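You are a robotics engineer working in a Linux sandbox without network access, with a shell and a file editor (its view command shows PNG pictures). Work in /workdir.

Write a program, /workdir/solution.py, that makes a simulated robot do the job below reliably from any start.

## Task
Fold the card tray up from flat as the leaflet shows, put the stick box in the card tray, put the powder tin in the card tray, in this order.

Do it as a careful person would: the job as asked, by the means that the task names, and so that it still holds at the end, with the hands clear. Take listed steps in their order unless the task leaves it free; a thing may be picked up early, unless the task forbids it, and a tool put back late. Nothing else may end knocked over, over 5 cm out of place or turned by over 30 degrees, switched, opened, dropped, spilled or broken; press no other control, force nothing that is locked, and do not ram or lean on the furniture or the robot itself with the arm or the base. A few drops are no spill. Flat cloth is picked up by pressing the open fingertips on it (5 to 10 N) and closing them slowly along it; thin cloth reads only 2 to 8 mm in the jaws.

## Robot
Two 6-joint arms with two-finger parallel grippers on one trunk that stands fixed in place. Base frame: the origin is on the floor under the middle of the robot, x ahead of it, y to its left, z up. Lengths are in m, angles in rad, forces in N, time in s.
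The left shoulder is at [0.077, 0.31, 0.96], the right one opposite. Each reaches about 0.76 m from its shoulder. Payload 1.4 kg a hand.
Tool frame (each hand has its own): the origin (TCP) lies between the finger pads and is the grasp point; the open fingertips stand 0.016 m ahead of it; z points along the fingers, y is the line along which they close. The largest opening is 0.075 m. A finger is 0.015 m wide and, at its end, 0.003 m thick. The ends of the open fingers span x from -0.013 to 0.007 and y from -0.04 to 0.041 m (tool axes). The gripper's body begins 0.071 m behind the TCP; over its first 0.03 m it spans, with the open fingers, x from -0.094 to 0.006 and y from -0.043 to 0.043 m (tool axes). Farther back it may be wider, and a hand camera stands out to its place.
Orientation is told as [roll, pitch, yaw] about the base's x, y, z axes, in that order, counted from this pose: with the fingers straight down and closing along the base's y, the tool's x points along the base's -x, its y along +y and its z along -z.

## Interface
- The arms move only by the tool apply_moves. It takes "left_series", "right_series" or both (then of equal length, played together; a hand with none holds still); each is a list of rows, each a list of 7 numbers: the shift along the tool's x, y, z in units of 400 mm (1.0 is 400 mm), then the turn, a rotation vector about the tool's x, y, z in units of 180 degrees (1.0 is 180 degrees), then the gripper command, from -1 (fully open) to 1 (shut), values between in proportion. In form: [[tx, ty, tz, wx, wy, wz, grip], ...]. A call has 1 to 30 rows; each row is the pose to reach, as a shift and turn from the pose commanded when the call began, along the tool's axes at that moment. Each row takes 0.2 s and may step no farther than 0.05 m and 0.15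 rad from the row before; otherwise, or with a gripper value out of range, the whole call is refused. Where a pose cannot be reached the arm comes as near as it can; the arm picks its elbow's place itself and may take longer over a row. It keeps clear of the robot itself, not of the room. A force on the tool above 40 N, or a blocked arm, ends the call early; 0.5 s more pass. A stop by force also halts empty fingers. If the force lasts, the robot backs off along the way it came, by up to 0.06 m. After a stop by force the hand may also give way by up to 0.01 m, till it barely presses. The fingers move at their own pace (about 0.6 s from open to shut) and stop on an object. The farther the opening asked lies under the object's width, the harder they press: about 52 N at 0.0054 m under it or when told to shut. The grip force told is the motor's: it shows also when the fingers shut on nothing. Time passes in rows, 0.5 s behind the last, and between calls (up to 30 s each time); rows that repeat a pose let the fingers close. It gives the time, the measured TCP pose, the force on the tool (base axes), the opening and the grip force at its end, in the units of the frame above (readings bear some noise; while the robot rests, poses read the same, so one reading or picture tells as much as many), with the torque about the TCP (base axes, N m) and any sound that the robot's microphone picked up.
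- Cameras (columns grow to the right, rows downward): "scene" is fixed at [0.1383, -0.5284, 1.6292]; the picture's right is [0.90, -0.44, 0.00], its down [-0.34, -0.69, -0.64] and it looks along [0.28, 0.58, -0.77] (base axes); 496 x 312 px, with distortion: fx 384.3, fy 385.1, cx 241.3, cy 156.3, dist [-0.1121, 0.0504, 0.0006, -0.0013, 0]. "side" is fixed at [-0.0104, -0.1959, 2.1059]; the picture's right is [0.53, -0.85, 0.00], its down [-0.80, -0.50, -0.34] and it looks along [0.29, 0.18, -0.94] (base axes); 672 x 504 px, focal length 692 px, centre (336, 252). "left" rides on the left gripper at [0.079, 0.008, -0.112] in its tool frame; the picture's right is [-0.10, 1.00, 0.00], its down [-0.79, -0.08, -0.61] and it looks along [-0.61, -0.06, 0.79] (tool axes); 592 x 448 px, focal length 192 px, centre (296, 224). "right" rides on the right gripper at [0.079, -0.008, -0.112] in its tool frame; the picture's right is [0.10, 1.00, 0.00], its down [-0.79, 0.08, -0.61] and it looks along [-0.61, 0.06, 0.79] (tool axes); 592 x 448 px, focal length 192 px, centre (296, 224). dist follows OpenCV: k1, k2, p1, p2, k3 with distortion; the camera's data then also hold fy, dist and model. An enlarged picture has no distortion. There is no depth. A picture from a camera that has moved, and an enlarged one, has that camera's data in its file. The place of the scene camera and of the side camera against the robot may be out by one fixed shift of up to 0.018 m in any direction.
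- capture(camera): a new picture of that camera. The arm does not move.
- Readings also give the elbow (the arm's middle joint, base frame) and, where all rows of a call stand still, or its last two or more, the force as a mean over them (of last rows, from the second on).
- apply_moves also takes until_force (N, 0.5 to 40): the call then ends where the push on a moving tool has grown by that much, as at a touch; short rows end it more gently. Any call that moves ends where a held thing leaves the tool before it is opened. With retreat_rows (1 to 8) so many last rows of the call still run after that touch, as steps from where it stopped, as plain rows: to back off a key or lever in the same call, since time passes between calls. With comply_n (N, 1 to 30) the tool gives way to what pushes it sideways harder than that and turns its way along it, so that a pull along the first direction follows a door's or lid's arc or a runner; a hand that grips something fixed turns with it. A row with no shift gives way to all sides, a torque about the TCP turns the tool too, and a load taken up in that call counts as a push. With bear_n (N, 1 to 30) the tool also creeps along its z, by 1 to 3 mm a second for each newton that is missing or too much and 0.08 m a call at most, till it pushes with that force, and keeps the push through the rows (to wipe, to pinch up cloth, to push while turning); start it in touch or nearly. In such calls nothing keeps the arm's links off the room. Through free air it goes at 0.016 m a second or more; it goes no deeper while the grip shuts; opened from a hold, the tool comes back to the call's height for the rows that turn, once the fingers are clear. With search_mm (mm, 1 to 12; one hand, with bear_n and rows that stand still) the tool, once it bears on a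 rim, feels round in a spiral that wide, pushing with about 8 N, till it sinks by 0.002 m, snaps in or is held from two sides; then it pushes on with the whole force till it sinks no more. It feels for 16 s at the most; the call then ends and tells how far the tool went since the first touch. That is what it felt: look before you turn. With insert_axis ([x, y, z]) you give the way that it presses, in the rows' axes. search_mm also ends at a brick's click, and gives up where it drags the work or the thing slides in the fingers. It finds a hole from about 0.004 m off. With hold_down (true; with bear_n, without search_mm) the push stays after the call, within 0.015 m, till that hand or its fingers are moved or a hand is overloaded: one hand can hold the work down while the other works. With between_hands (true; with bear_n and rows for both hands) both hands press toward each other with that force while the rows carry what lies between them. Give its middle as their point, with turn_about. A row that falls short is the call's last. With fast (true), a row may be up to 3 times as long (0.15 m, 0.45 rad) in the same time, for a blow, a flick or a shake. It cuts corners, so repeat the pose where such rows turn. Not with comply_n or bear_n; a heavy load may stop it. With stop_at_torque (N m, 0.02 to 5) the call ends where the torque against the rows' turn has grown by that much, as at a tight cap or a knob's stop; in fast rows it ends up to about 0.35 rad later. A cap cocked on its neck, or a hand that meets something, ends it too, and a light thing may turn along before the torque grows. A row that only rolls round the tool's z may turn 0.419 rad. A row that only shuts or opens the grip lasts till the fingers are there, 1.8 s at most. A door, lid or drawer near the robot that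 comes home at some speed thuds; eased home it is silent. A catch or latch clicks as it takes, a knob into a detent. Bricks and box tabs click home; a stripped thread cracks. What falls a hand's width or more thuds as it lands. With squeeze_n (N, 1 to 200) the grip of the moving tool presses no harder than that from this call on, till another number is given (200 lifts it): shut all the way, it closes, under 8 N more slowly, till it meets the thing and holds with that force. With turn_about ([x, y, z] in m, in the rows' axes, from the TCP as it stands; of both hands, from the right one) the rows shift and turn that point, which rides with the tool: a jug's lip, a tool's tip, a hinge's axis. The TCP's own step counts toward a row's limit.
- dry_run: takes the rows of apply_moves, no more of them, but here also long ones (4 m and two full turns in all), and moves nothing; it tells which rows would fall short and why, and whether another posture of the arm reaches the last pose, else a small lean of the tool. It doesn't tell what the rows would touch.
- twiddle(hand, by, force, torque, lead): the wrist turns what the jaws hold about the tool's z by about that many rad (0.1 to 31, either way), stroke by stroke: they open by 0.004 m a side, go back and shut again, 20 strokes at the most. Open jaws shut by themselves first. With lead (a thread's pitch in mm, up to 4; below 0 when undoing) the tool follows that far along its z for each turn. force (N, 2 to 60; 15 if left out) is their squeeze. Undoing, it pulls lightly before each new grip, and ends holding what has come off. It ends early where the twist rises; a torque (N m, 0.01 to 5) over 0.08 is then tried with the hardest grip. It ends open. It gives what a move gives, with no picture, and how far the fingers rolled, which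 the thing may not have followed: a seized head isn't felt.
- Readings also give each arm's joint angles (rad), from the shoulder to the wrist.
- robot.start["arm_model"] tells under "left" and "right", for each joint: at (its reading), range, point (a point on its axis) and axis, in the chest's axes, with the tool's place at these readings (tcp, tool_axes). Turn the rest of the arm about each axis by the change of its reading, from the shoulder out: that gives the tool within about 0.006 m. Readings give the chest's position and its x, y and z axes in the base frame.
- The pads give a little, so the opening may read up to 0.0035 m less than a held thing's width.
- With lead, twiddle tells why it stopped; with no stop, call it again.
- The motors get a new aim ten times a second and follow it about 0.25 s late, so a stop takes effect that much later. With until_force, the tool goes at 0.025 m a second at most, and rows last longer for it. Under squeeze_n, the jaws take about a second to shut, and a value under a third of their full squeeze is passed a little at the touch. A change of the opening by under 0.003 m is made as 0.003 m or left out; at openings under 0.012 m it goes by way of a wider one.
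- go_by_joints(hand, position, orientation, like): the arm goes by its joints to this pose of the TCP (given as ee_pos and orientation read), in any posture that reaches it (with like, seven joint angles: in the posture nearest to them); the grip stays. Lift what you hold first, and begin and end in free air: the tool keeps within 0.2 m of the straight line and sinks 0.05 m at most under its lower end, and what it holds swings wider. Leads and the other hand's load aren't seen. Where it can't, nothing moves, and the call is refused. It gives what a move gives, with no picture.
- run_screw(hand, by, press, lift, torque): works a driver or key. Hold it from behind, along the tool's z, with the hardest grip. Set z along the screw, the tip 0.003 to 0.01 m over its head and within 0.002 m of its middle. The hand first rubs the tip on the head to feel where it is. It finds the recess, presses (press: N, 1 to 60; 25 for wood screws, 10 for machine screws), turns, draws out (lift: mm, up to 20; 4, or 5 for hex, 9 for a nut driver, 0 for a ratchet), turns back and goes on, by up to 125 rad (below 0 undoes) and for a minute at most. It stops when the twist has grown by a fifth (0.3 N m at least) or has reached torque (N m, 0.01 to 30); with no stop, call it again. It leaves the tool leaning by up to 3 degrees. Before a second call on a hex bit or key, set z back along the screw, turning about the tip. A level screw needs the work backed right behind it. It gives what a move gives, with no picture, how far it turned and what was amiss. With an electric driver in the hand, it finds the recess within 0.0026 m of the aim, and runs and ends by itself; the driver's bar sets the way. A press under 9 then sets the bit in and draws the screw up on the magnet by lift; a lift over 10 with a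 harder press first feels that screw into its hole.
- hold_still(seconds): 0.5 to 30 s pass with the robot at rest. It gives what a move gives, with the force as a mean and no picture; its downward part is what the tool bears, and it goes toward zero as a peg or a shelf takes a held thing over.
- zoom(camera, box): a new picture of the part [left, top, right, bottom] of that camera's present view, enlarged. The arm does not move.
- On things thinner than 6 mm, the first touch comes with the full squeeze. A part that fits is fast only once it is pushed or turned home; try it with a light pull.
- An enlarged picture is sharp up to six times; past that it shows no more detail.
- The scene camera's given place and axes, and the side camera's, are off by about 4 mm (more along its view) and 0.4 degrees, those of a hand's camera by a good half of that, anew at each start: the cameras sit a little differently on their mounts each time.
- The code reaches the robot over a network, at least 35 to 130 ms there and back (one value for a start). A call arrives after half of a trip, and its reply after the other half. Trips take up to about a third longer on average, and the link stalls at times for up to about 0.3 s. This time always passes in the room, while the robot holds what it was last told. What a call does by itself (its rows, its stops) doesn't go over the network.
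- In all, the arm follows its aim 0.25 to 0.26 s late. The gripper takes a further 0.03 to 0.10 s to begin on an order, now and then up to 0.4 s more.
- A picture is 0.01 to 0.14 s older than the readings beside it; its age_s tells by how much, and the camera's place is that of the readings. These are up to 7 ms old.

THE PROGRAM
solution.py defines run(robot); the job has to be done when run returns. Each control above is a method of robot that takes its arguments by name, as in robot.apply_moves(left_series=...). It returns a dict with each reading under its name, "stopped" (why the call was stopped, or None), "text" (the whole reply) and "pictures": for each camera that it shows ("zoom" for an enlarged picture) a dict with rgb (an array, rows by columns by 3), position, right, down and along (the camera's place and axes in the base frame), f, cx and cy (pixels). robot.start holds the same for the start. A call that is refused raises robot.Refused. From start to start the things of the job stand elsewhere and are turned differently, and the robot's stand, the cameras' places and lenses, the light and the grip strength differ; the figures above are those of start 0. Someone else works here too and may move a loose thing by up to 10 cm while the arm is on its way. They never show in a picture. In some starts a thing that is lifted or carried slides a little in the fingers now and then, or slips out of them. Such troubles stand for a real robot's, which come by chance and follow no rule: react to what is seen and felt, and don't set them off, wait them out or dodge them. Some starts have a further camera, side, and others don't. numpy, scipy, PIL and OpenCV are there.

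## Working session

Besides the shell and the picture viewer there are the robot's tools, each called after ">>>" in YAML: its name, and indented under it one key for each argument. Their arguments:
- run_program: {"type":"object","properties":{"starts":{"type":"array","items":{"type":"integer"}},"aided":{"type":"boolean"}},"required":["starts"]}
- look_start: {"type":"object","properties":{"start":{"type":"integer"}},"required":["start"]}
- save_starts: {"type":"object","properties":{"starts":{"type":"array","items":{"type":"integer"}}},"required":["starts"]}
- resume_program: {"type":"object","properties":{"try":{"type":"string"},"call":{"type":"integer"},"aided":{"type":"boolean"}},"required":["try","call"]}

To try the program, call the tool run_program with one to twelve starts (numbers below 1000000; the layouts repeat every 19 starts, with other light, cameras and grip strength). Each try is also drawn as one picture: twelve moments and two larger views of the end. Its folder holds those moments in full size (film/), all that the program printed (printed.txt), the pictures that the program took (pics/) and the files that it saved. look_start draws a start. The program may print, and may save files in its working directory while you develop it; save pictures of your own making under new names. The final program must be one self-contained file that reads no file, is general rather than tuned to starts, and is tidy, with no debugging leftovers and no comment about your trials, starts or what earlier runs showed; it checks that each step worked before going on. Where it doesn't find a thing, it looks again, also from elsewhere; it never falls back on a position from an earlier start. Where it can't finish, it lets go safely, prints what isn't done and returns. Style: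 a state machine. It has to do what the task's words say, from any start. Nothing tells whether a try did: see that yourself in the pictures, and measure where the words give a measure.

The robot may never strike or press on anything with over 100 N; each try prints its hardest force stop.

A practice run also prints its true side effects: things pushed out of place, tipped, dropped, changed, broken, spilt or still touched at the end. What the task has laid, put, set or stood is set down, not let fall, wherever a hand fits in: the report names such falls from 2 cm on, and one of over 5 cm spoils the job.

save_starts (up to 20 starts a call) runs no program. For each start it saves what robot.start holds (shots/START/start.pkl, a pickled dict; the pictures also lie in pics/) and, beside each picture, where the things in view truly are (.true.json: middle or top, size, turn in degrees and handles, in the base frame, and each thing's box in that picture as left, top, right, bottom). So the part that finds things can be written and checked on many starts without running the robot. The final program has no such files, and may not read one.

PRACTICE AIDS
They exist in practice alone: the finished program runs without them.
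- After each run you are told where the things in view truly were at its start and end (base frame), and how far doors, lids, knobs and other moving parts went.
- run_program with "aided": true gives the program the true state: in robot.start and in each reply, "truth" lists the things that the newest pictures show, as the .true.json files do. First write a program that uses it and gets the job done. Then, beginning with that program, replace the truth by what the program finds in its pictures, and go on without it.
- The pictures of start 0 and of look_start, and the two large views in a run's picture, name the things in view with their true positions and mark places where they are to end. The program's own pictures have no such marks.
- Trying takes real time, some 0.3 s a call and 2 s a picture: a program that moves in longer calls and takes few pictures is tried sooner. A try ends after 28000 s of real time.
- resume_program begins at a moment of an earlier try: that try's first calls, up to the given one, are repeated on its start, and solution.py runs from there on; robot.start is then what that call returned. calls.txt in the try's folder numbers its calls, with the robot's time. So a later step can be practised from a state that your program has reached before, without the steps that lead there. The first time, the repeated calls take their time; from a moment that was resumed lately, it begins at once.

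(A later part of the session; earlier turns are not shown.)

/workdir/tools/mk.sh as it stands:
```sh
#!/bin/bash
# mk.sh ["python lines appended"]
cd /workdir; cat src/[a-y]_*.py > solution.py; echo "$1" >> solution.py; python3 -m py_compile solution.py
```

```bash
cd /workdir && cat src/d_sight.py
```

```text
# ---------------------------------------------------------------------------------- pictures

def sample(image, pixels):
    """The image's two channels at these pixels; NaN outside it."""
    count = pixels.size // 2
    grid = np.resize(np.clip(pixels, -1e4, 1e4).astype(np.float32), (count // 1024 + 1, 1024, 2))
    found = cv2.remap(image, grid, None, cv2.INTER_LINEAR, borderValue=(np.nan,) * 4)
    return found.reshape(-1, 2)[:count].reshape(pixels.shape)


class View:
    """A picture from a hand's camera, as logarithms of brightness and warmth; NaN where an arm is."""

    def __init__(self, picture, tip, mount=0 * Z, covers=()):
        self.rgb, self.tip = picture['rgb'], tip
        self.focal, self.centre = picture['f'], vec(picture['cx'], picture['cy']) - 0.5
        axes = np.stack([picture[axis] for axis in ('right', 'down', 'along')], 1)
        self.read = Frame(picture['position'] + mount, Rotation.from_matrix(axes).as_matrix())
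        red, green, blue = cv2.split(cv2.GaussianBlur(self.rgb.astype(np.float32), (0, 0), 0.6) + 12)
        self.tones = cv2.merge([np.log((red + green + blue) / 3 + 40), np.log((0.7 * red + 0.3 * green) / blue)])
        mask = np.zeros(red.shape, np.uint8)
        for points in covers:
            points = points[(points - self.read.pos) @ self.read.rot[:, 2] > 0.02]
            if len(points) > 2:
                cv2.fillConvexPoly(mask, cv2.convexHull(self.pixels(self.read, points).astype(np.int32)), 1)
        self.tones[mask > 0] = np.nan

    def camera(self, error, frame=BASE):
        """Where the camera truly is, in that frame."""
        spin = turn(np.radians(error[3:]))
        pos = self.tip + error[:3] / 1000 + spin @ (self.read.pos - self.tip)
        return Frame((pos - frame.pos) @ frame.rot, frame.rot.T @ spin @ self.read.rot)

    def pixels(self, camera, points):
        local = (points - camera.pos) @ camera.rot
        return local[..., :2] / np.maximum(local[..., 2:], 1e-4) * self.focal + self.centre

    def at(self, camera, points):
        return sample(self.tones, self.pixels(camera, points))


# ---------------------------------------------------------------------------------- finding outlines

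# Points on an outline (mm), the way out at each, and a judge of the tones inside less those outside.
# Where the outline faces the camera, it lies `drop` mm lower.
Pattern = namedtuple('Pattern', 'points outward judge drop', defaults=(0,))


def any_step(difference):
    size = np.hypot(difference[..., 0], difference[..., 1])
    return size / (size + 0.12)


def step_of(brighter, warmer):
    return lambda difference: np.clip(difference @ (brighter, warmer), -1, 1)


def lines(judge, count, *sides):
    return Pattern(np.vstack([np.linspace(start, end, count) for start, end, _ in sides]),
                   np.repeat([outward for _, _, outward in sides], count, 0), judge)


def dark_box(difference):
    """Both long sides have to be darker and bluer than the ground; either end may bear a bright band."""
    marks = step_of(-1, -2)(difference)
    return np.hstack([np.minimum(marks[:, :8], marks[:, 8:16])] * 2 + [abs(marks[:, 16:]) / 2])


def bright_lid(difference):
    """The lid has to be brighter than the ground all the way round; the foot need only show."""
    lid = step_of(8, 0)(difference[:, :30])
    return np.hstack([1.5 * np.minimum(lid, np.roll(lid, 8, 1)), any_step(difference[:, 30:]) / 2])


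BOX, TIN, LEAFLET = 'stick box', 'powder tin', 'leaflet'
SIZES = {BOX: vec(105, 36, 22), TIN: vec(44, 44, 44)}
LEAFLET_SIZE, LEAFLET_UP = vec(420, 6, 328), swung(Z, V, 35)
AROUND = np.array([swung(U, V, angle) for angle in range(0, 720, 12)])
TOPS = {BOX: lines(dark_box, 4, *[((u, sv * 18, 22), (u + 33, sv * 18, 22), sv * V) for sv in (-1, 1) for u in (-38, 5)],
                   *[((su * 52.5, -14, 22), (su * 52.5, 14, 22), su * U) for su in (-1, 1)])._replace(drop=22),
        TIN: Pattern(22 * AROUND + 44 * Z, AROUND, bright_lid, np.repeat([0, 44], 30))}
OPEN_FINGERS = lines(any_step, 8, *[(vec(*start) * (1, side, 1), vec(*end) * (1, side, 1), V) for side in (-1, 1) for start, end in (
    ((5, 40.5, 14), (5, 44.4, -8)), ((2.8, 37.4, 16), (-12, 38.5, 16)), ((-14, 38.6, 13), (-26, 38.4, -4)))])
LEAFLET_FOOT = lines(step_of(7, -4), 10, (-200 * U, -10 * U, -V), (10 * U, 200 * U, -V),
                     *[(su * 210 * U + 10 * LEAFLET_UP, su * 210 * U + 120 * LEAFLET_UP, su * U) for su in (-1, 1)])
CONVINCING = {BOX: 0.26, TIN: 0.4}
WITHIN_REACH = vec(0.46, 0, 0.74)
TABLE_RIM = lines(step_of(0, -5), 40, (-300 * U, 300 * U, V))


def grid(middle, step, *spans):
    return middle + np.stack(np.meshgrid(*(np.arange(-span, span + step / 2, step) for span in spans)), -1).reshape(-1, 3)


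def search(sights, pattern, places, yaws, width):
    """For each yaw the score and frame of the place where the pattern fits best; the best of them first."""
    found = []
    for yaw in yaws:
        points, outward = places[:, None] + pattern.points @ yawed(yaw).T / 1000, pattern.outward @ yawed(yaw).T / 1000
        marks = []
        for view, camera in sights:
            rim = points - (pattern.drop * (((camera.pos - points) * outward).sum(-1) > 0))[..., None] * Z / 1000
            inside, outside = (view.pixels(camera, rim + way * outward) for way in (-width, width))
            blur = 0.7 * unit(outside - inside)
            marks.append(pattern.judge(sample(view.tones, inside - blur) - sample(view.tones, outside + blur)))
        marks = np.hstack(marks)
        scores = np.nansum(marks, 1) / (np.isfinite(marks).sum(1) + len(pattern.points) / 2)
        found.append((scores.max(), Frame(places[scores.argmax()], yawed(yaw))))
    return sorted(found, key=lambda entry: -entry[0])


def find_mount(view, tool):
    """How far, in tool axes, the camera sits from its given place, judged by the open fingers."""
    shift = 0 * Z
    for step in (0.001, 0.0002):
        shifts = grid(shift, step, *[8 * step] * 3)
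        shift = search([(view, view.camera(NO_ERROR, tool))], OPEN_FINGERS, shifts, [0], 0.25)[0][1].pos
    return -shift


def find_thing(sight, name, places):
    """How well the box or the tin was seen, and its block."""
    _, near = search([sight], TOPS[name], places, range(0, 180, 15) if name == BOX else [0], 4)[0]
    yaws = heading(near.rot[:, 0]) + np.arange(-10, 11, 2) if name == BOX else [0]
    score, foot = search([sight], TOPS[name], grid(near.pos, 0.001, 0.014, 0.014, 0), yaws, 1.5)[0]
    return score, Block(foot.pos + SIZES[name] * Z / 2000, foot.rot, SIZES[name] / 2000)


def find_leaflet(sights, tray):
    """The leaflet leans behind the blank."""
    places = grid(tray.pos + 0.25 * U, 0.012, 0.2, 0.3, 0)
    score, foot = search(sights, LEAFLET_FOOT, places, range(-144, -35, 3), 9)[0]
    return score, Block(foot.pos + foot.rot @ LEAFLET_UP * LEAFLET_SIZE[2] / 2000,
                        foot.rot @ np.stack([U, np.cross(LEAFLET_UP, U), LEAFLET_UP], 1), LEAFLET_SIZE / 2000)


def find_rims(sights, tray):
    """Those of the table's front and side edges that are in sight, as frames whose v points off the table."""
    def rim(yaw):
        return search(sights, TABLE_RIM, tray.pos + np.outer(np.arange(0.08, 0.7, 0.005), yawed(yaw) @ V), [yaw], 6)[0]

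    tables = [[rim(yaw + side) for side in (0, 90, 180)] for yaw in range(-50, 51)]
    return [frame for score, frame in max(tables, key=lambda table: sum(score for score, _ in table)) if score > 0.15]


# ---------------------------------------------------------------------------------- following the tray

# Short pieces of the tray's edges. Each is a band between two `rims`, which are one line at a crease.
Edges = namedtuple('Edges', 'rims along outward panel fluted')
Match = namedtuple('Match', 'seen rims pixels normal offsets strength worth')
PIECE = 0.009
NAMES = list(panels(dict.fromkeys(HINGES, 0)))
CUT_SIDES = {'wall': (1,), 'ear': (1, 2, 3, 4, 5), 'outer': (0, 2), 'inner': (0, 1, 2)}


def tray_edges(folds):
    rows = []

    def add(start, end, across, outward, tabs=False, fluted=False):
        count = round(math.dist(start, end) / PIECE)
        middles = start + np.outer((np.arange(count) + 0.5) / count, end - start)
        middles += tabs * 0.0032 * np.outer(abs(abs(middles[:, 1]) - 0.035) < 0.013, outward)
        rows.append(np.hstack([middles + across, middles - across,
                               np.tile([*(end - start) / count, *outward, NAMES.index(name), fluted], (count, 1))]))

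    for name, (corners, axes) in panels(folds).items():
        ahead, hinge, normal = axes.T
        for side in CUT_SIDES.get(name[0], ()):
            start, end = corners[side], corners[(side + 1) % len(corners)]
            step, tabs = unit(end - start) @ axes, (name[0], side) == ('inner', 1)
            add(start, end, normal * CARD / 2000, hinge * step[0] - ahead * step[1], tabs, side < 3 and not tabs)
        if name in folds:
            half = min(folds[name], 120) / 2
            for depth in (1 / math.cos(math.radians(half)), -1):
                shift = swung(normal, ahead, half) * depth * CARD / 2000
                add(corners[0] + shift, corners[1 if name[0] == 'ear' else 3] + shift, 0 * Z, 0 * Z)
        else:
            for su, sv in itertools.product((-1, 1), repeat=2):
                add(vec(su * 102.3, sv * 21.3, CARD) / 1000, vec(su * 102.3, sv * 49.2, CARD) / 1000, 0.0023 * U, Z)
    rows = np.vstack(rows)
    return Edges(rows[:, :6].reshape(-1, 2, 3), rows[:, 6:9], rows[:, 9:12], rows[:, 12].astype(int), rows[:, 13] > 0)


def behind_card(points, eye, sheets, reach):
    """Which rays from the eye meet one of the sheets before `reach` times the way to the points."""
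    hidden, rays = np.zeros(len(points), bool), points - eye
    for corners, axes in sheets:
        share = (corners[0] - eye) @ axes[:, 2] / (rays @ axes[:, 2] + 1e-12)
        hits, outline = (eye + rays * share[:, None]) @ axes[:, :2], corners @ axes[:, :2]
        outward = (np.roll(outline, -1, 0) - outline) @ [[0, 1], [-1, 0]]
        hidden |= (share > 0) & (share < reach) & (hits @ outward.T < (outline * outward).sum(1)).all(1)
    return hidden


def edges_from(eye, folds):
    """The tray's edges from there: the rims that show, a way across, which are in sight and which are outline."""
    edges, sheets = tray_edges(folds), panels(folds).values()
    rays = edges.rims.mean(1) - eye
    nearer = np.linalg.norm(edges.rims - eye, axis=2).argmin(1)
    rims = np.stack([nearer, np.where((edges.outward * rays).sum(1) < 0, 1 - nearer, nearer)], 1)
    edges = edges._replace(rims=np.take_along_axis(edges.rims, rims[..., None], 1))
    points, across = edges.rims.mean(1) - 0.001 * unit(rays), unit(np.cross(edges.along, rays))
    bent = np.array([folds.get(name, 0) > 25 for name in NAMES])[edges.panel]
    shown = (edges.outward.any(1) | bent) & ~behind_card(points, eye, sheets, 1)
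    before, beyond = (behind_card(points + way * across, eye, sheets, 9) for way in (-0.005, 0.005))
    return edges, rims, across * np.where(beyond, -1, 1)[:, None], shown, before != beyond


def match_edges(view, camera, folds, reach):
    """For each piece in sight, how much the picture looks like it at offsets of up to `reach` pixels."""
    edges, rims, across, shown, outline = edges_from(camera.pos, folds)
    seen = np.flatnonzero(shown & np.isfinite(view.at(camera, edges.rims.mean(1))[:, 0]))
    ends, along = edges.rims[seen], edges.along[seen]
    line = view.pixels(camera, ends.mean(1)[:, None] + along[:, None] * np.linspace(-0.4, 0.4, 5)[:, None])
    pixels, normal = line[:, 2], unit((across[seen] @ camera.rot)[:, :2])
    half = np.minimum(abs(((view.pixels(camera, ends[:, 0]) - pixels) * normal).sum(1)), 5)
    offsets = np.arange(-reach - 9, reach + 9.1, 0.5)
    patch = sample(view.tones, line[:, :, None] + offsets[:, None] * normal[:, None, None])
    profile, flutes = patch.mean(1), patch[:, :, 18:-18, 0].var(1)
    if not len(seen):
        raise Trouble('the tray is out of sight')

    def at(shift):
        columns = np.arange(18, len(offsets) - 18) + 2 * shift[:, None]
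        return sample(profile, np.stack(np.broadcast_arrays(columns, np.arange(len(seen))[:, None]), -1))

    strength = sum(any_step((at(rim + 0.8) - at(rim - 0.8)) * (1, 1.5)) for rim in (-half, half)) / 2
    cooler = (at(-half - 2.5) - at(half + 2.5))[..., 1] / 0.25
    strength *= np.where(outline[seen, None], np.clip(0.4 + cooler, 0.1, 1), np.clip(1.6 - abs(cooler), 0.3, 1))
    strength = np.maximum(strength, ((half > 1.5) & edges.fluted[seen])[:, None] * flutes / (flutes + 0.02))
    # Pieces that fall on one another in the picture share their say.
    apart, run = pixels - pixels[:, None], (line[:, 4] - line[:, 0]) / 0.8
    overlap = (np.maximum(1 - abs(apply(apart, run)) / (run ** 2).sum(1)[:, None], 0)
               * np.exp(-(apply(apart, normal) / (2.5 + half + half[:, None])) ** 2) * (normal @ normal.T) ** 4)
    worth = np.minimum(np.linalg.norm(run, axis=1) / 8, 1.5) / overlap.sum(1)
    return Match(seen, rims[seen], pixels, normal, offsets[18:-18], np.nan_to_num(strength), worth)


class Fit:
    """Fits the arms' faults (36), the tray's place (4) and its folds to a view, given their covariance.

    `link` takes these unknowns to what the view depends on: the hand's error (6), the place and the folds.
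    """

    def __init__(self, view, error, link, tray, folds, doubt):
        self.view, self.error, self.link, self.tray, self.folds, self.doubt = view, error, link, tray, folds, doubt
        self.change = np.zeros(len(doubt))

    def state(self, more=0):
        change = self.link @ self.change + more
        return (self.error + change[:6], Frame(self.tray.pos + change[6:9] / 1000, yawed(change[9]) @ self.tray.rot),
                {hinge: self.folds[hinge] + step for hinge, step in zip(HINGES, change[10:])})

    def match(self, reach, angles=()):
        error, tray, folds = self.state()
        return match_edges(self.view, self.view.camera(error, tray), folds | dict(angles), reach)

    def rate(self, reach, angles=()):
        match = self.match(reach, angles)
        return (np.minimum(match.strength.max(1), 0.6) - 0.27) @ match.worth

    def slopes(self, match):
        """Pixels that each piece moves sideways for a unit of each unknown."""
        columns, rims = [], tray_edges(self.state()[2]).rims
        for index, nudge in enumerate(np.eye(len(self.link)) / 100):
            error, tray, folds = self.state(nudge)
            moved = tray_edges(folds).rims if index >= 10 else rims
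            pixels = self.view.pixels(self.view.camera(error, tray), moved[match.seen[:, None], match.rims].mean(1))
            columns.append(100 * ((pixels - match.pixels) * match.normal).sum(1))
        return np.stack(columns, 1) @ self.link

    def refine(self, reaches=(28, 12, 5)):
        """Each round starts from several guesses, draws each to the nearest edges and keeps the best."""
        prior, spread = np.linalg.inv(self.doubt), np.linalg.cholesky(self.doubt).T
        for reach in reaches:
            match = self.match(reach)
            slopes = self.slopes(match)
            peaks = match.strength * (match.strength >= cv2.dilate(match.strength, np.ones((1, 7))))
            order = np.argsort(-peaks)[:, :reach // 3 + 2]
            offsets, peaks = match.offsets[order], np.minimum(np.take_along_axis(peaks, order, 1), 0.6)
            steps = np.random.default_rng(0).normal(size=(2 * reach, len(prior))) @ spread * reach / 28
            steps[0] = 0
            for blur in np.geomspace(reach / 3, max(reach / 12, 0.8), 12):
                weights = peaks ** 4 * np.exp(-((offsets - (steps @ slopes.T)[..., None]) / blur) ** 2 / 2)
                weights *= match.worth[:, None] / (weights.sum(2, keepdims=True) + 0.015)
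                information = slopes.T * weights.sum(2)[:, None] @ slopes / (2 + blur ** 2) + prior
                pull = (weights * offsets).sum(2) @ slopes / (2 + blur ** 2) - self.change @ prior
                steps = np.linalg.solve(information, pull[..., None])[..., 0]
            changes = self.change + steps
            best = np.argmax(weights.sum((1, 2)) - (changes @ prior * changes).sum(1) / 4)
            self.change = changes[best]
        match = self.match(1)
        self.doubt_left = np.linalg.inv((information[best] + information[best].T) / 2)
        self.found, self.panel = match.strength.max(1) > 0.33, tray_edges(self.folds).panel[match.seen]
        self.score = self.rate(1)
        return self

    def scan(self, hinges, trials, margin):
        """Tries other angles for these hinges. Those far from the present ones have to win by the margin."""
        trials = [dict(zip(hinges, np.ravel(angles))) for angles in trials]
        free = np.r_[np.zeros(40), [hinge in hinges for hinge in HINGES]]
        doubt, rivals = self.doubt + np.diag(64 * free), [(self.score, self)]
        scores = vec(*(self.rate(4, angles) for angles in trials)) - self.rate(4)
        for index in np.argsort(-scores)[:min(3, sum(scores > 0))]:
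            rival = Fit(self.view, self.error, self.link, self.tray, self.folds | trials[index], doubt)
            rival.change = self.change * (1 - free)
            folds = rival.refine((10, 5)).state()[2]
            leap = sum(abs(folds[hinge] - self.folds[hinge]) for hinge in hinges)
            rivals.append((rival.score - np.interp(leap, (10, 40), (0.4, margin)), rival))
        return max(rivals, key=lambda entry: entry[0])[1]

    def pieces(self, names):
        return np.isin(self.panel, [NAMES.index(name) for name in names])

    def lost(self, names):
        """Whether these panels are in sight but not where they are thought to be."""
        found = self.found[self.pieces(names)]
        return len(found) > 5 and found.mean() < 0.55


def likely_places(view, error, tray, folds, span, turns):
    """Places round the tray's last one where its outline parts warm card from cool table."""
    edges, _, across, shown, outline = edges_from(view.camera(error, tray).pos, folds)
    pieces = np.flatnonzero(shown & outline)[::2]
    pattern = Pattern(1000 * edges.rims[pieces].mean(1), across[pieces], step_of(0, 5))
    yaws = heading(tray.rot[:, 0]) + np.arange(-turns, turns + 1, 4)
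    return [place for _, place in search([(view, view.camera(error))], pattern, grid(tray.pos, 0.01, span, span, 0), yaws, 8)[:3]]


class Eyes:
    """Keeps the world, and each hand's error against its readings, up to date from the hands' cameras."""

    PASSING = vec(2, 2, 2, 0.6, 0.6, 0.5)
    FAULTS = np.r_[PASSING, 8, 8, 8, 1, 1, 1, 0.7, 0.7, 0.7, 2, 2, 2]
    CREEP = vec(0.7, 0.7, 0.1, 0.3, *[2] * len(HINGES))
    ADRIFT = vec(15, 15, 0, 5, *[4] * len(HINGES))
    MARGINS = {'wall': 2.5, 'ear': 1.2, 'outer': 2.5}
    TRIALS = {'wall': range(0, 112, 3), 'ear': range(-15, 112, 3),
              'outer': [(outer, bend / 2, bend / 2) for outer in range(0, 91, 5) for bend in range(0, 181, 10)]}

    def __init__(self, arms, world):
        self.arms, self.world = arms, world
        self.faults, self.mount, self.unseen = np.zeros(36), {}, set()
        self.doubt = np.diag(np.r_[self.FAULTS, self.FAULTS, 30, 30, 10, 8, np.zeros(len(HINGES))] ** 2)

    def error(self, hand, pose=None):
        """How far the fingertips lie off their reading, at that pose or where they are."""
        return fault_slopes(hand, *(pose or self.arms.pose(hand))[:2]) @ self.faults

    def view(self, hand):
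        arms = self.arms
        picture, tool = arms.call('capture', camera=hand)['pictures'][hand], Frame(*arms.pose(hand))
        tip = tool.pos + tool.rot @ TIP / 1000
        if hand not in self.mount:
            self.mount[hand] = find_mount(View(picture, tip), tool)
        own, other = (arm_covers(each, joints(each, *arms.pose(each)), arms.opening(each), margin)
                      for each, margin in ((hand, 0.006), (OTHER[hand], 0.008)))
        return View(picture, tip, tool.rot @ self.mount[hand], own[:4] + other)

    def expect(self, folds=(), slide=4):
        """Notes what a stroke should have done, and that it may have slid the tray by so many mm."""
        self.world.folds.update(folds)
        self.unseen.update(folds)
        self.doubt += np.diag(np.r_[np.zeros(36), slide, slide, 0, slide / 3, [7 * (hinge in folds) for hinge in HINGES]] ** 2)

    def look(self, hand, thoroughly=False):
        """Finds the tray anew; a thorough look also finds folds that are far off. Gives the view and its camera."""
        world, view = self.world, self.view(hand)
        passing = np.arange(6) + 18 * HANDS.index(hand)
        self.faults[passing] = self.doubt[passing] = self.doubt[:, passing] = 0
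        self.doubt[passing, passing] = self.PASSING ** 2
        error, link = self.error(hand), block_diag(fault_slopes(hand, *self.arms.pose(hand)), np.eye(len(self.CREEP)))
        stiff = vec(1, 1, 1, 1, *(0.1 if hinge in world.fast_folds() else 1 for hinge in HINGES))

        def fits(places, spread):
            doubt = self.doubt + np.diag(np.r_[np.zeros(36), spread * stiff] ** 2)
            return [Fit(view, error, link, place, world.folds, doubt).refine() for place in places]

        if world.tray is None:
            rivals = fits(likely_places(view, error, Frame(WITHIN_REACH, yawed(-90)), world.folds, 0.28, 48), self.CREEP)
        else:
            fit, = fits([world.tray], self.CREEP)
            lost = fit.found.mean() < 0.75 or self.doubt[36, 36] > 200
            rivals = fits([world.tray] + (likely_places(view, error, world.tray, world.folds, 0.13, 24) if lost else []), self.ADRIFT)
            rivals = [fit] + [rival for rival in rivals if rival.score > fit.score + 3]
        fit = max(rivals, key=lambda rival: rival.score)
        for part in PARTS if thoroughly else ():
            fit = self.find_fold(fit, part)
        if fit.found.mean() < 0.5:
            raise Trouble(f'the {hand} camera does not find the tray')
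        _, world.tray, world.folds = fit.state()
        world.folds.update(world.fast_folds())
        self.faults, self.doubt = self.faults + fit.change[:36], fit.doubt_left
        return view, view.camera(self.error(hand))

    def find_fold(self, fit, part):
        kind, angle = part[0][0], fit.folds[part[0]]
        if part[0] in self.unseen:
            fit = fit.scan(part, self.TRIALS[kind], self.MARGINS[kind])
        elif fit.lost(part) and angle > 15:
            fit = fit.scan(part, self.TRIALS[kind], 2 * self.MARGINS[kind])
        elif kind == 'wall' and angle > 50:
            fit = fit.scan(part, angle + np.arange(-12, 13, 3), 1)
        if fit.found[fit.pieces(part)].sum() > 6:
            self.unseen -= set(part)
        return fit

    def locate(self, name, sights, span):
        """Finds the box or the tin within `span` of where it was, or of the tray. Tells whether it did."""
        world = self.world
        middle = world.things.get(name, world.tray).pos * (1, 1, 0) + world.tray.pos * Z
        places = grid(middle, 0.008 if name == BOX else 0.005, span, span, 0)
        free = (world.on_table(places) > -0.02) & (world.before_leaflet(places) > 0.01) & (abs(places[:, 0] - 0.52) < 0.34)
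        if name == TIN:
            free &= block_gap(places, world.things[BOX]) > 0.015
        found = [(*find_thing(sight, name, places[free]), sight[1]) for sight in sights]
        found = [(score - math.dist(camera.pos, block.pos) / 3, block) for score, block, camera in found if score > CONVINCING[name]]
        if found:
            world.things[name] = max(found, key=lambda entry: entry[0])[1]
        return bool(found)
```

```bash
cd /workdir && cat src/e_job.py
```

```text
# ---------------------------------------------------------------------------------- the hands

LOOKOUTS = (vec(0.27, 0.17, 1.0), 0), (vec(0.35, 0.2, 1.0), 12), (vec(0.37, 0.36, 1.0), 12)
PACKED_AT = {BOX: vec(-28, 0, CARD), TIN: vec(58, 0, CARD)}
CRAMPED = -12


class Hands:
    """Carries out plans: one hand pins or holds the tray while the other makes a stroke."""

    def __init__(self, arms, world, eyes):
        self.arms, self.world, self.eyes = arms, world, eyes
        self.holder = self.hold = None

    def goal(self, hand, way):
        return goal_of(self.world.tray, way, self.eyes.error(hand, goal_of(self.world.tray, way)))

    def move(self, hand, ways):
        arms, rows = self.arms, []
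        for number, way in enumerate(ways, 1):
            rows += arms.line(rows[-1] if rows else arms.goal[hand], self.goal(hand, way), way.pace)
            if way.wait or number == len(ways):
                arms.play(hand, rows)
                rows = []
            if way.wait:
                arms.call('hold_still', seconds=way.wait)

    @staticmethod
    def parking(hand):
        return Goal(vec(0.28, -0.34 * END[hand], 0.94), stance(-30 * END[hand]), 0)

    def room(self, hand, q, opening):
        """How freely, in mm, an arm would stand at these joint angles, with the other one where it is."""
        other, balls = self.arms.goal[OTHER[hand]], arm_balls(hand, q, opening)
        standing = arm_balls(OTHER[hand], joints(OTHER[hand], other.pos, other.rot), other.opening)
        return np.minimum(self.world.room(q, balls, self.world.obstacles()), 1000 * arm_gap(balls, standing))

    def travel(self, hand, goal):
        """Through free air, by the joints: straight there if that is clear, else higher or by the parking place."""
        start, park, routes = self.arms.goal[hand], self.parking(hand), []
        raised = [g._replace(pos=g.pos + 0.04 * Z) for g in (start, goal)]
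        for via in ([], raised, [park], [raised[0], park, raised[1]]):
            knots = [joints(hand, g.pos, g.rot) for g in (start, *via, goal)]
            q = np.vstack([np.linspace(a, b, math.ceil(np.linalg.norm(b - a) / 0.07) + 2)[1:]
                           for a, b in zip(knots, knots[1:])])
            room = self.room(hand, q, goal.opening)
            routes.append((room.min(), q))
            if room.min() >= min(room[0], room[-1], ROOMY) - 2:
                break
        q = max(routes, key=lambda route: route[0])[1]
        self.arms.play(hand, [Goal(pos, rot, goal.opening) for pos, rot in zip(*limbs(hand, q)[2:])])
        self.arms.anchor(hand)

    def park(self, hand):
        self.arms.squeeze[hand] = FIRM
        if math.dist(self.arms.goal[hand].pos, self.parking(hand).pos) > 0.001:
            self.travel(hand, self.parking(hand))

    def height(self, hand):
        return 1000 * (self.arms.goal[hand].pos - self.world.tray.pos)[2] + self.eyes.error(hand)[2]

    def let_go(self, hand, aside=0 * Z):
        """Eases off, sets down and releases what it holds, rises clear of the walls and parks."""
        arms = self.arms
        if hand == self.holder:
            self.holder = self.hold = None
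        arms.nudge(hand)
        if arms.holds(hand) and arms.opening(hand) > 18:
            with contextlib.suppress(Trouble):
                arms.nudge(hand, Z * min(0, 20 - self.height(hand)), pace=4)
        if arms.holds(hand):
            arms.nudge(hand, aside, min(OPEN, arms.opening(hand) + 48 + 2 * np.linalg.norm(aside)), 4)
            arms.call('hold_still', seconds=0.5)
        arms.nudge(hand, Z * max(0, 105 - self.height(hand)))
        self.park(hand)

    def unpin(self):
        if self.holder:
            self.let_go(self.holder)
            self.eyes.expect()

    def pin(self, hand, way):
        if hand != self.holder or not same_hold(way, self.hold):
            self.unpin()
            self.park(OTHER[hand])
            gripping = way.at[2] > 20
            light = way._replace(force=0 * Z, opening=50 if gripping else way.opening, pace=12)
            self.hover(hand, light._replace(at=way.at * vec(1, 1, 0) + 85 * Z))
            if gripping:
                self.move(hand, [light, light._replace(opening=0, wait=0.5)])
                if not self.arms.holds(hand):
                    raise Trouble('the fingers missed the wall')
            else:
                self.move(hand, [light._replace(at=way.at + 12 * Z), light._replace(pace=2)])
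            self.eyes.expect()
        self.holder, self.hold = hand, way
        self.move(hand, [way])

    def hover(self, hand, way):
        """Goes to a way in free air, and follows the tray till it is seen to lie as thought."""
        tray = self.world.tray
        for _ in range(4):
            self.travel(hand, self.goal(hand, way))
            self.eyes.look(hand)
            if math.dist(tray.pos, self.world.tray.pos) > 0.03:
                break
            if math.dist(self.goal(hand, way).pos, self.arms.goal[hand].pos) < 0.008:
                return
        raise Trouble('the tray is not where it was')

    def begin(self, plan):
        """Pins the tray and brings the working hand to its stroke's second way. Gives that hand."""
        if plan.room < CRAMPED:
            raise Trouble('there is no room for the hands')
        if plan.pin:
            self.pin(OTHER[plan.hand], plan.pin)
        else:
            self.unpin()
            self.park(OTHER[plan.hand])
        self.hover(plan.hand, plan.ways[0])
        self.move(plan.hand, plan.ways[:2])
        self.eyes.look(plan.hand)
        return plan.hand

    def work(self, plan):
        self.move(self.begin(plan), plan.ways[2:])

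    def inspect(self, hand):
        """Takes a thorough look at the tray from before its end, as near the middle as the other arm allows."""
        def merit(way):
            room = self.room(hand, joints(hand, *self.goal(hand, way)[:2]), 0)
            return min(room, ROOMY) - (abs(way.at[0]) + way.at[1] + way.at[2]) / 20

        ways = [Way(vec(END[hand] * u, v, z), stance(90, -lean * V), 0) for u in (60, 90, 120, 150, 190, 230)
                for v, lean in ((-55, 18), (0, 12), (50, 4)) for z in (145, 200)]
        self.travel(hand, self.goal(hand, max(ways, key=merit)))
        self.eyes.look(hand, thoroughly=True)
        self.park(hand)

    def check(self, hand, folds):
        """Sees whether a stroke has left these folds."""
        self.eyes.expect(folds)
        self.inspect(hand)


# ---------------------------------------------------------------------------------- the job

class Job:
    """A state machine: each state is a method, and what is seen after it decides on the next."""

    TRIES = 5

    def __init__(self, robot):
        self.arms, self.world = Arms(robot), World()
        self.eyes = Eyes(self.arms, self.world)
        self.hands = Hands(self.arms, self.world, self.eyes)
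        self.cleared, self.seated = set(), set()

    def run(self):
        state, visits = self.next_state(), Counter()
        while state and visits[state] < self.TRIES * (4 if state == (self.recover,) else 1):
            visits[state] += 1
            try:
                state[0](*state[1:])
                state = self.next_state()
            except Trouble as trouble:
                print(f'{state[0].__name__}: {trouble}')
                state = (self.recover,)
        self.finish()

    def next_state(self):
        world, folds = self.world, self.world.folds
        if world.bench is None:
            return self.survey,
        if not world.folded():
            for name in world.in_the_way(world.bench):
                if name not in self.cleared:
                    return self.clear_away, name
            if min(folds['wall', -1], folds['wall', 1]) < 12:
                return self.crease_walls,
            if world.off_bench() > 40:
                return self.move_tray,
        for sv in (-1, 1):
            if folds['wall', sv] < 74:
                return self.fold_wall, sv
        for su in (1, -1):
            if not world.latched(su):
                for sv in (-1, 1):
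                    if folds['ear', su, sv] < (74 if folds['outer', su] < 30 else 60):
                        return self.fold_ear, su, sv
                return (self.raise_end if folds['outer', su] < 30 else self.roll_end), su
            if su not in self.seated:
                return self.seat_end, su
        for name in SIZES:
            if not world.packed(name):
                return self.pack, name
        return None

    def survey(self):
        """Finds the blank, the leaflet, the table's edges and the two things, and chooses where to fold."""
        arms, world, eyes = self.arms, self.world, self.eyes
        sights = []
        for pos, lean in LOOKOUTS:
            for hand in HANDS:
                lookout = Goal(pos * (1, -END[hand], 1), stance(0, -lean * U), 0 if sights else OPEN)
                arms.play(hand, arms.line(arms.goal[hand], lookout, 30))
            sights += [eyes.look(hand) for hand in HANDS]
            if len(sights) > 2:
                world.things[LEAFLET], world.rims = find_leaflet(sights, world.tray)[1], find_rims(sights, world.tray)
                if all(eyes.locate(name, sights, 0.6) for name in SIZES):
                    return world.choose_bench()
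        raise Trouble('the box or the tin is not to be seen')

    def clear_away(self, name):
        self.carry(name, self.world.in_tray(self.world.free_place(name, self.world.bench)[1]))
        self.cleared.add(name)

    def crease_walls(self):
        """Lifts the blank against one pinned wall and lays it down by the other, which creases both."""
        world, hands = self.world, self.hands
        plans = {sv: world.plan(lift_strokes(sv), WALL_PINS[-sv], [lifted_floor(world.tray, sv)]) for sv in (1, -1)}
        sv = max(plans, key=lambda side: plans[side].score)
        if plans[sv].room < 0 and world.off_bench() > 40:
            return self.slide_blank()
        hand, ways = plans[sv].hand, plans[sv].ways
        hands.move(hands.begin(plans[sv]), ways[2:4])
        table = 1000 * (self.arms.pose(hand)[0] - self.arms.goal[hand].pos) * Z
        hands.move(hand, [way._replace(at=way.at + table) for way in ways[4:]])
        self.eyes.expect({('wall', sv): 0, ('wall', -sv): 0})
        if not self.arms.holds(hand):
            raise Trouble('the edge slipped off the finger')
        hands.unpin()
        grip = ways[-1]._replace(force=0 * Z, wait=0)
        hinge = vec(grip.at[0], -sv * FLOOR_V, 30)
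        hands.move(hand, [grip._replace(at=hinge + 2 * FLOOR_V * swung(sv * V, Z, angle)) for angle in (35, 20, 0)])
        self.eyes.expect({('wall', sv): 90, ('wall', -sv): 28}, 15)
        self.drag(hand, sv, 50)

    def slide_blank(self):
        world = self.world
        plan = world.plan(slide_strokes(world.in_tray(world.bench).pos))
        self.hands.work(plan)
        world.tray = world.tray._replace(pos=between(world.tray, world.bench, 0.7).pos)
        self.eyes.expect(slide=30)
        self.hands.check(plan.hand, {})

    def move_tray(self):
        plan = self.world.plan(drag_strokes(self.world.folds))
        sv = int(np.sign(plan.ways[-1].at[1]))
        rest = self.world.folds['wall', sv]
        self.hands.work(plan)
        self.eyes.expect({('wall', sv): 90}, 15)
        if not self.arms.holds(plan.hand):
            raise Trouble('the fingers missed the wall')
        self.drag(plan.hand, sv, rest)

    def drag(self, hand, sv, rest):
        """Slides the tray to the bench by the wall in this hand, which will spring back to `rest`."""
        arms, world, eyes = self.arms, self.world, self.eyes
        self.hands.inspect(OTHER[hand])
        for _ in range(3):
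            if world.off_bench() > 15:
                goal, spin = arms.goal[hand], world.bench.rot @ world.tray.rot.T
                to = Goal(goal.pos * Z + (world.bench.pos + spin @ (goal.pos - world.tray.pos)) * (1, 1, 0), spin @ goal.rot, 0)
                world.tray = world.bench._replace(pos=world.bench.pos * (1, 1, 0) + world.tray.pos * Z)
                eyes.expect(slide=20)
                arms.play(hand, arms.line(goal, to, 8))
                self.hands.inspect(OTHER[hand])
        self.hands.let_go(hand, (90 - rest) / 2.2 * sv * world.tray.rot[:, 1])
        self.hands.check(hand, {('wall', sv): rest})

    def fold_wall(self, sv):
        world = self.world
        swept = [block for angle in (90, 115, 145) for block in panel_blocks(world.tray, world.folds | {('wall', sv): angle}).values()]
        plan = world.plan(wall_strokes(sv, world.folds), FLOOR_PINS, swept)
        self.hands.work(plan)
        self.hands.check(plan.hand, {('wall', sv): 85, ('ear', -1, sv): -10, ('ear', 1, sv): -10})

    def fold_ear(self, su, sv):
        angle = self.world.wall_angle()
        strokes = ear_strokes(su, sv, self.world.folds | {('wall', sv): angle}, 148)
        plan = self.world.plan(strokes, wall_grips([sv], angle), held=self.hands.hold)
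        self.hands.work(plan)
        self.hands.check(plan.hand, {('ear', su, sv): 86})

    def raise_end(self, su):
        """The holding hand tips the tray a little, so that a finger gets under the flat end flap."""
        hands = self.hands
        plan = self.world.plan(raise_strokes(su), wall_grips((-1, 1), self.world.wall_angle()), held=hands.hold)
        hand = hands.begin(plan)
        level, tip, pivot = plan.pin._replace(force=0 * Z, pace=6), turn(-su * V * math.radians(4)), -su * FLOOR_U * U
        hands.move(OTHER[hand], [level, level._replace(at=pivot + tip @ (level.at - pivot) + 12 * Z, stance=tip @ level.stance)])
        hands.move(hand, plan.ways[2:3])
        hands.move(OTHER[hand], [level, plan.pin])
        hands.move(hand, plan.ways[3:])
        hands.check(hand, dict(zip(FLAPS[su], (50, 17, 2))))

    def roll_end(self, su):
        """After the pinch, the fingers slide down the double wall in a light grip, which sinks the tabs."""
        hands = self.hands
        plan = self.world.plan(roll_strokes(su, self.world.folds), wall_grips((-1, 1), 90), held=hands.hold)
        hand, pinch, clicks = plan.hand, plan.ways[-1]._replace(wait=0.5), self.arms.clicks
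        self.seated.discard(su)
        hands.work(plan)
        self.arms.squeeze[hand] = GENTLE
        hands.move(hand, [pinch, pinch._replace(force=-10 * Z), pinch._replace(force=-15 * Z)])
        hands.let_go(hand)
        hands.check(hand, dict(zip(FLAPS[su], (90, 82, 97) if self.arms.clicks > clicks else (52, 55, 60))))

    def seat_end(self, su):
        plan = self.world.plan(seat_strokes(su))
        self.hands.work(plan)
        self.hands.check(plan.hand, {})
        self.seated.add(su)

    def pack(self, name):
        self.carry(name, Frame(PACKED_AT[name], np.eye(3)))

    def carry(self, name, end):
        """Picks a thing up once it is seen to lie under the hand, sets it down and looks for it there."""
        arms, world, eyes, hands = self.arms, self.world, self.eyes, self.hands
        hands.unpin()
        for _ in range(5):
            plan = world.plan(carry_strokes(name, world.in_tray(world.things[name]), end), touched=[name])
            hand, above = plan.hand, hands.goal(plan.hand, plan.ways[0])
            if plan.room < CRAMPED:
                raise Trouble(f'the {name} is out of reach')
            if math.dist(above.pos, arms.goal[hand].pos) < 0.012:
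                break
            hands.park(OTHER[hand])
            hands.travel(hand, above)
            self.seek(name, hand)
        else:
            raise Trouble(f'the {name} does not stay in one place')
        arms.squeeze[hand] = GENTLE
        hands.move(hand, plan.ways[:3])
        if arms.opening(hand) < 15:
            raise Trouble(f'the fingers missed the {name}')
        hands.move(hand, plan.ways[3:4])
        hands.travel(hand, hands.goal(hand, plan.ways[4]))
        eyes.look(hand)
        thing = world.things[name]
        world.things[name] = Block(world.tray.pos + world.tray.rot @ end.pos / 1000 + thing.half * Z, world.tray.rot @ end.rot, thing.half)
        hands.move(hand, plan.ways[4:])
        self.seek(name, hand)
        hands.park(hand)

    def seek(self, name, hand):
        """Looks for a thing from where this hand is, then with both hands from the lookouts."""
        view = self.eyes.view(hand)
        if any(self.eyes.locate(name, [(view, view.camera(self.eyes.error(hand)))], span) for span in (0.025, 0.13)):
            return
        sights = []
        for (pos, lean), each in itertools.product(LOOKOUTS, (hand, OTHER[hand])):
            self.hands.travel(each, Goal(pos * (1, -END[each], 1), stance(0, -lean * U), 0))
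            sights.append(self.eyes.look(each))
            if len(sights) > 1 and self.eyes.locate(name, sights, 0.5):
                return
        raise Trouble(f'the {name} is not to be seen')

    def recover(self):
        """Frees both hands, the working one first, and looks at the tray afresh."""
        if self.world.bench is not None:
            for hand in sorted(HANDS, key=lambda each: each == self.hands.holder):
                self.hands.let_go(hand)
            fast = self.world.fast_folds()
            self.eyes.expect({hinge: angle for hinge, angle in self.world.folds.items() if not fast.get(hinge)}, 15)
            for hand in HANDS:
                self.hands.inspect(hand)

    def finish(self):
        for hand in HANDS * (self.world.bench is not None):
            with contextlib.suppress(Trouble):
                self.hands.let_go(hand)
        undone = [f'the {name} is not in the tray' for name in SIZES if name not in self.world.things or not self.world.packed(name)]
        undone = ['the tray is not folded'] * (not self.world.folded()) + undone
        print('Not done: ' + '; '.join(undone) if undone else 'Done.')


def run(robot):
    Job(robot).run()
```

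```bash
cd /workdir && cat src/y_truth.py; tools/mk.sh "MAX_TROUBLE=3; SLOW='crease'"; ls runs | tail -5
```

```text
# ---- dev only: logging against the truth, resume
import pickle, os, json, glob, copy, time, traceback
np.set_printoptions(precision=3, suppress=True, linewidth=160)
OLD={}
exec(open('/workdir/dev/lib0.py').read()+open('/workdir/dev/vis0.py').read(),OLD)
STATE=None; STOP_AFTER=None; SLOW=(); MAX_TROUBLE=4
I=lambda v:np.round(v).astype(int)
def say(*a): open('out.txt','a').write(re.sub(r' +',' ',' '.join(str(x) for x in a).replace('array','').replace('np.float64','')).replace('[ ','[')+'\n')
def plain(x):
    if isinstance(x,tuple) and hasattr(x,'_fields'): return ('NT',type(x).__name__,[plain(v) for v in x])
    if isinstance(x,dict): return {k:plain(v) for k,v in x.items()}
    if isinstance(x,(list,tuple)): return type(x)(plain(v) for v in x)
    return copy.copy(x)
def rich(x):
    if isinstance(x,tuple) and len(x)==3 and isinstance(x[0],str) and x[0]=='NT': return globals()[x[1]](*[rich(v) for v in x[2]])
    if isinstance(x,dict): return {k:rich(v) for k,v in x.items()}
    if isinstance(x,(list,tuple)): return type(x)(rich(v) for v in x)
    return copy.copy(x)
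def parts(j): return dict(job=j,arms=j.arms,world=j.world,eyes=j.eyes,hands=j.hands)
def snap(j): return plain({n:{k:v for k,v in vars(o).items() if k not in('robot','reading','arms','world','eyes','hands')} for n,o in parts(j).items()})
def restore(j,st):
    for n,o in parts(j).items(): vars(o).update(rich(st[n]))
def true_folds(T):
    a={}; fl=-1 if T['card tray']['yaw']>0 else 1
    for n,t in T.items():
        if 'now' not in t or not n.startswith('card tray'): continue
        w=n.split()[2:]; su=fl*(1 if 'right' in w else -1); sv=fl*(1 if 'back' in w else -1)
        a[('ear',su,sv) if 'ear' in w else ('outer',su) if 'outer' in w else ('inner',su) if 'inner' in w else ('top',su) if 'top' in w else ('wall',sv)]=t['now']
    return a
def fold_text(a):
    d=lambda *k:'%d'%round(a[k]) if k in a else '?'
    return ('W %s %s'%(d('wall',-1),d('wall',1))+''.join(' %s e %s %s o %s %s %s'%('LR'[su>0],d('ear',su,-1),d('ear',su,1),d('outer',su),d('top',su),d('inner',su)) for su in (-1,1))).replace(' o 0 0 0','').replace(' L e 0 0 R',' R').replace(' R e 0 0','')
class Spy:
    def __init__(s,robot): s.r=robot; s.start=robot.start; s.Refused=robot.Refused; s.n=0; s.log=[]; s.T=OLD['truth'](robot.start); s.marks={}; s.looks=[]; s.state=''; s.bad=0
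    def __getattr__(s,name):
        def f(**k):
            s.n+=1; r=getattr(s.r,name)(**k); s.T.update(OLD['truth'](r)); q={a:b for a,b in r.items() if a!='truth'}
            if r.get('pictures'): q['pictures']={c:{a:b for a,b in p.items() if a!='rgb'} for c,p in r['pictures'].items()}
            s.log.append(dict(n=s.n,name=name,r=q,T=dict(s.T),state=s.state,goal=plain(J.arms.goal)))
            if r.get('heard'): say(' ',s.n,'HEARD',r['heard'])
            for key in r:
                if 'reach' in key or 'clear' in key: say(' ',s.n,key,str(r[key])[-90:])
            return r
        return f
class Enough(Exception): pass
def wrap(cls,name):
    def deco(f):
        old=getattr(cls,name); g=lambda s,*a,**k:f(old,s,*a,**k); g.__name__=name; setattr(cls,name,g)
    return deco
def belief_error(lim=7):
    T=SPY.T
    if not T or J.world.tray is None or FAKE: return ''
    c,R=OLD['tray_truth'](T); t=J.world.tray; d=I((t.pos-c)@R*1000); yaw=math.degrees(rotvec(R.T@t.rot)[2]); tf=true_folds(T); F=dict(J.world.folds)
    for a in (tf,F):
        for su in (-1,1):
            if ('top',su) in a: a['top',su]+=a.pop(('inner',su),0)
    tf={k:v for k,v in tf.items() if k in F}
    bad=[f"{k[0][0]}{''.join('-+'[x>0] for x in k[1:])}={F[k]:.0f}/{tf[k]:.0f}" for k in tf if abs(F[k]-tf[k])>(lim if k[0] in('wall','outer') else 2*lim)]
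    off=d-vars(SPY).get('d0',d); SPY.d0=d-off*.85
    if abs(off).max()>8: bad.append(f'tray{I(off)}')
    for n in SIZES:
        if n in J.world.things and n in T and math.dist(J.world.things[n].pos[:2]-t.pos[:2]+c[:2],T[n]['centre'][:2])>.02 and lim<7 and SPY.state[:4] in('surv','pack','clea'): bad.append(f"{n}{I(1000*(J.world.things[n].pos-t.pos+c-T[n]['centre']))}")
    return 'ERR '+' '.join(bad) if bad else ''
def status():
    T=SPY.T
    if not T or FAKE: t=J.world.tray; return fold_text(J.world.folds)+f' @{I(t.pos[:2]*1000)} {heading(t.rot[:,1]):.0f}' if t else ''
    c,R=OLD['tray_truth'](T); return fold_text(true_folds(T))+f" @{I(c[:2]*1000)} {heading(R[:,1]):.0f}"+(f" tilt {T['card tray']['tilt']}" if T['card tray']['tilt']>1 else '')
def instrument():
    for name in 'survey clear_away crease_walls move_tray fold_wall fold_ear raise_end roll_end seat_end pack recover'.split():
        @wrap(Job,name)
        def _(old,s,*a):
            SPY.marks[SPY.n]=snap(s); SPY.state=old.__name__+''.join(' '+str(x) for x in a); n=SPY.n; SPY.plan=''
            try: old(s,*a)
            except Trouble as t:
                say(n,SPY.state,SPY.plan,'TROUBLE',SPY.n,t,'|',status()); SPY.bad+=1
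                if SPY.bad>=MAX_TROUBLE: raise Enough()
                raise
            say(n,SPY.state,SPY.plan,'|',status(),belief_error(6))
            if STOP_AFTER and SPY.state.startswith(STOP_AFTER): raise Enough()
    @wrap(Hands,'begin')
    def _(old,s,p):
        st=lambda w:f"{I(w.at[:2])}{round(heading(-w.stance[:,0]))}{I(np.degrees(-w.stance[:2,2]))}"
        SPY.plan=f"room {p.room:.0f} {p.hand[0]} {st(p.ways[1])}"+(f" pin {st(p.pin)}" if p.pin else ''); return old(s,p)
    @wrap(Eyes,'look')
    def _(old,s,h,**k):
        SPY.looks.append((SPY.n+1,h,snap(J)|k)); r=old(s,h,**k); e=belief_error(12); key=re.sub(r'[-\d ]','',e)
        if e and key!=vars(SPY).get('lasterr'): say('   ',SPY.n,h[0],e)
        SPY.lasterr=key; return r
    @wrap(Hands,'move')
    def _(old,s,h,ways,**o):
        if not(SLOW and SPY.state.startswith(SLOW) and len(ways)>3): return old(s,h,ways,**o)
        for w in ways:
            old(s,h,[w],**o); p,R=s.arms.pose(h); er=s.eyes.error(h); dp,E=er[:3]/1000,turn(np.radians(er[3:])); c,Rt=s.world.tray
            say('  ',SPY.n,h[0],I(w.at),I(Rt.T@((p+dp-c)*1000+R@TIP+E@R@(w.point-TIP))-w.at),'F',I(Rt.T@s.arms.reading[h+'_force']),'w%.0f'%s.arms.opening(h),status())
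def main(j): j.run()
def run(robot):
    global SPY,J,FAKE
    FAKE=type(robot).__name__=='Fake'; SPY=Spy(robot); J=Job(SPY); t=time.time(); c=time.process_time()
    if STATE:
        L=pickle.load(open(glob.glob(f'/workdir/runs/{STATE[0]}/log.pkl')[0],'rb')); restore(J,L['marks'][STATE[1]]); SPY.n=STATE[1]; SPY.T=[e for e in L['log'] if e['n']==STATE[1]][0]['T']|SPY.T
    if not hasattr(Job,'done_'): instrument(); Job.done_=1
    try: main(J)
    except Enough: pass
    except Exception: say(traceback.format_exc()[-900:])
    finally:
        SPY.marks[SPY.n]=snap(J); say('END',SPY.n,'sim %.0f real %.0f cpu %.0f'%(J.arms.reading['time_s'],time.time()-t,time.process_time()-c))
        if not FAKE: pickle.dump(dict(log=SPY.log,marks=SPY.marks,looks=SPY.looks),open('log.pkl','wb'))
064_start5
064_start8
065_start1
066_start1
067_start1
```

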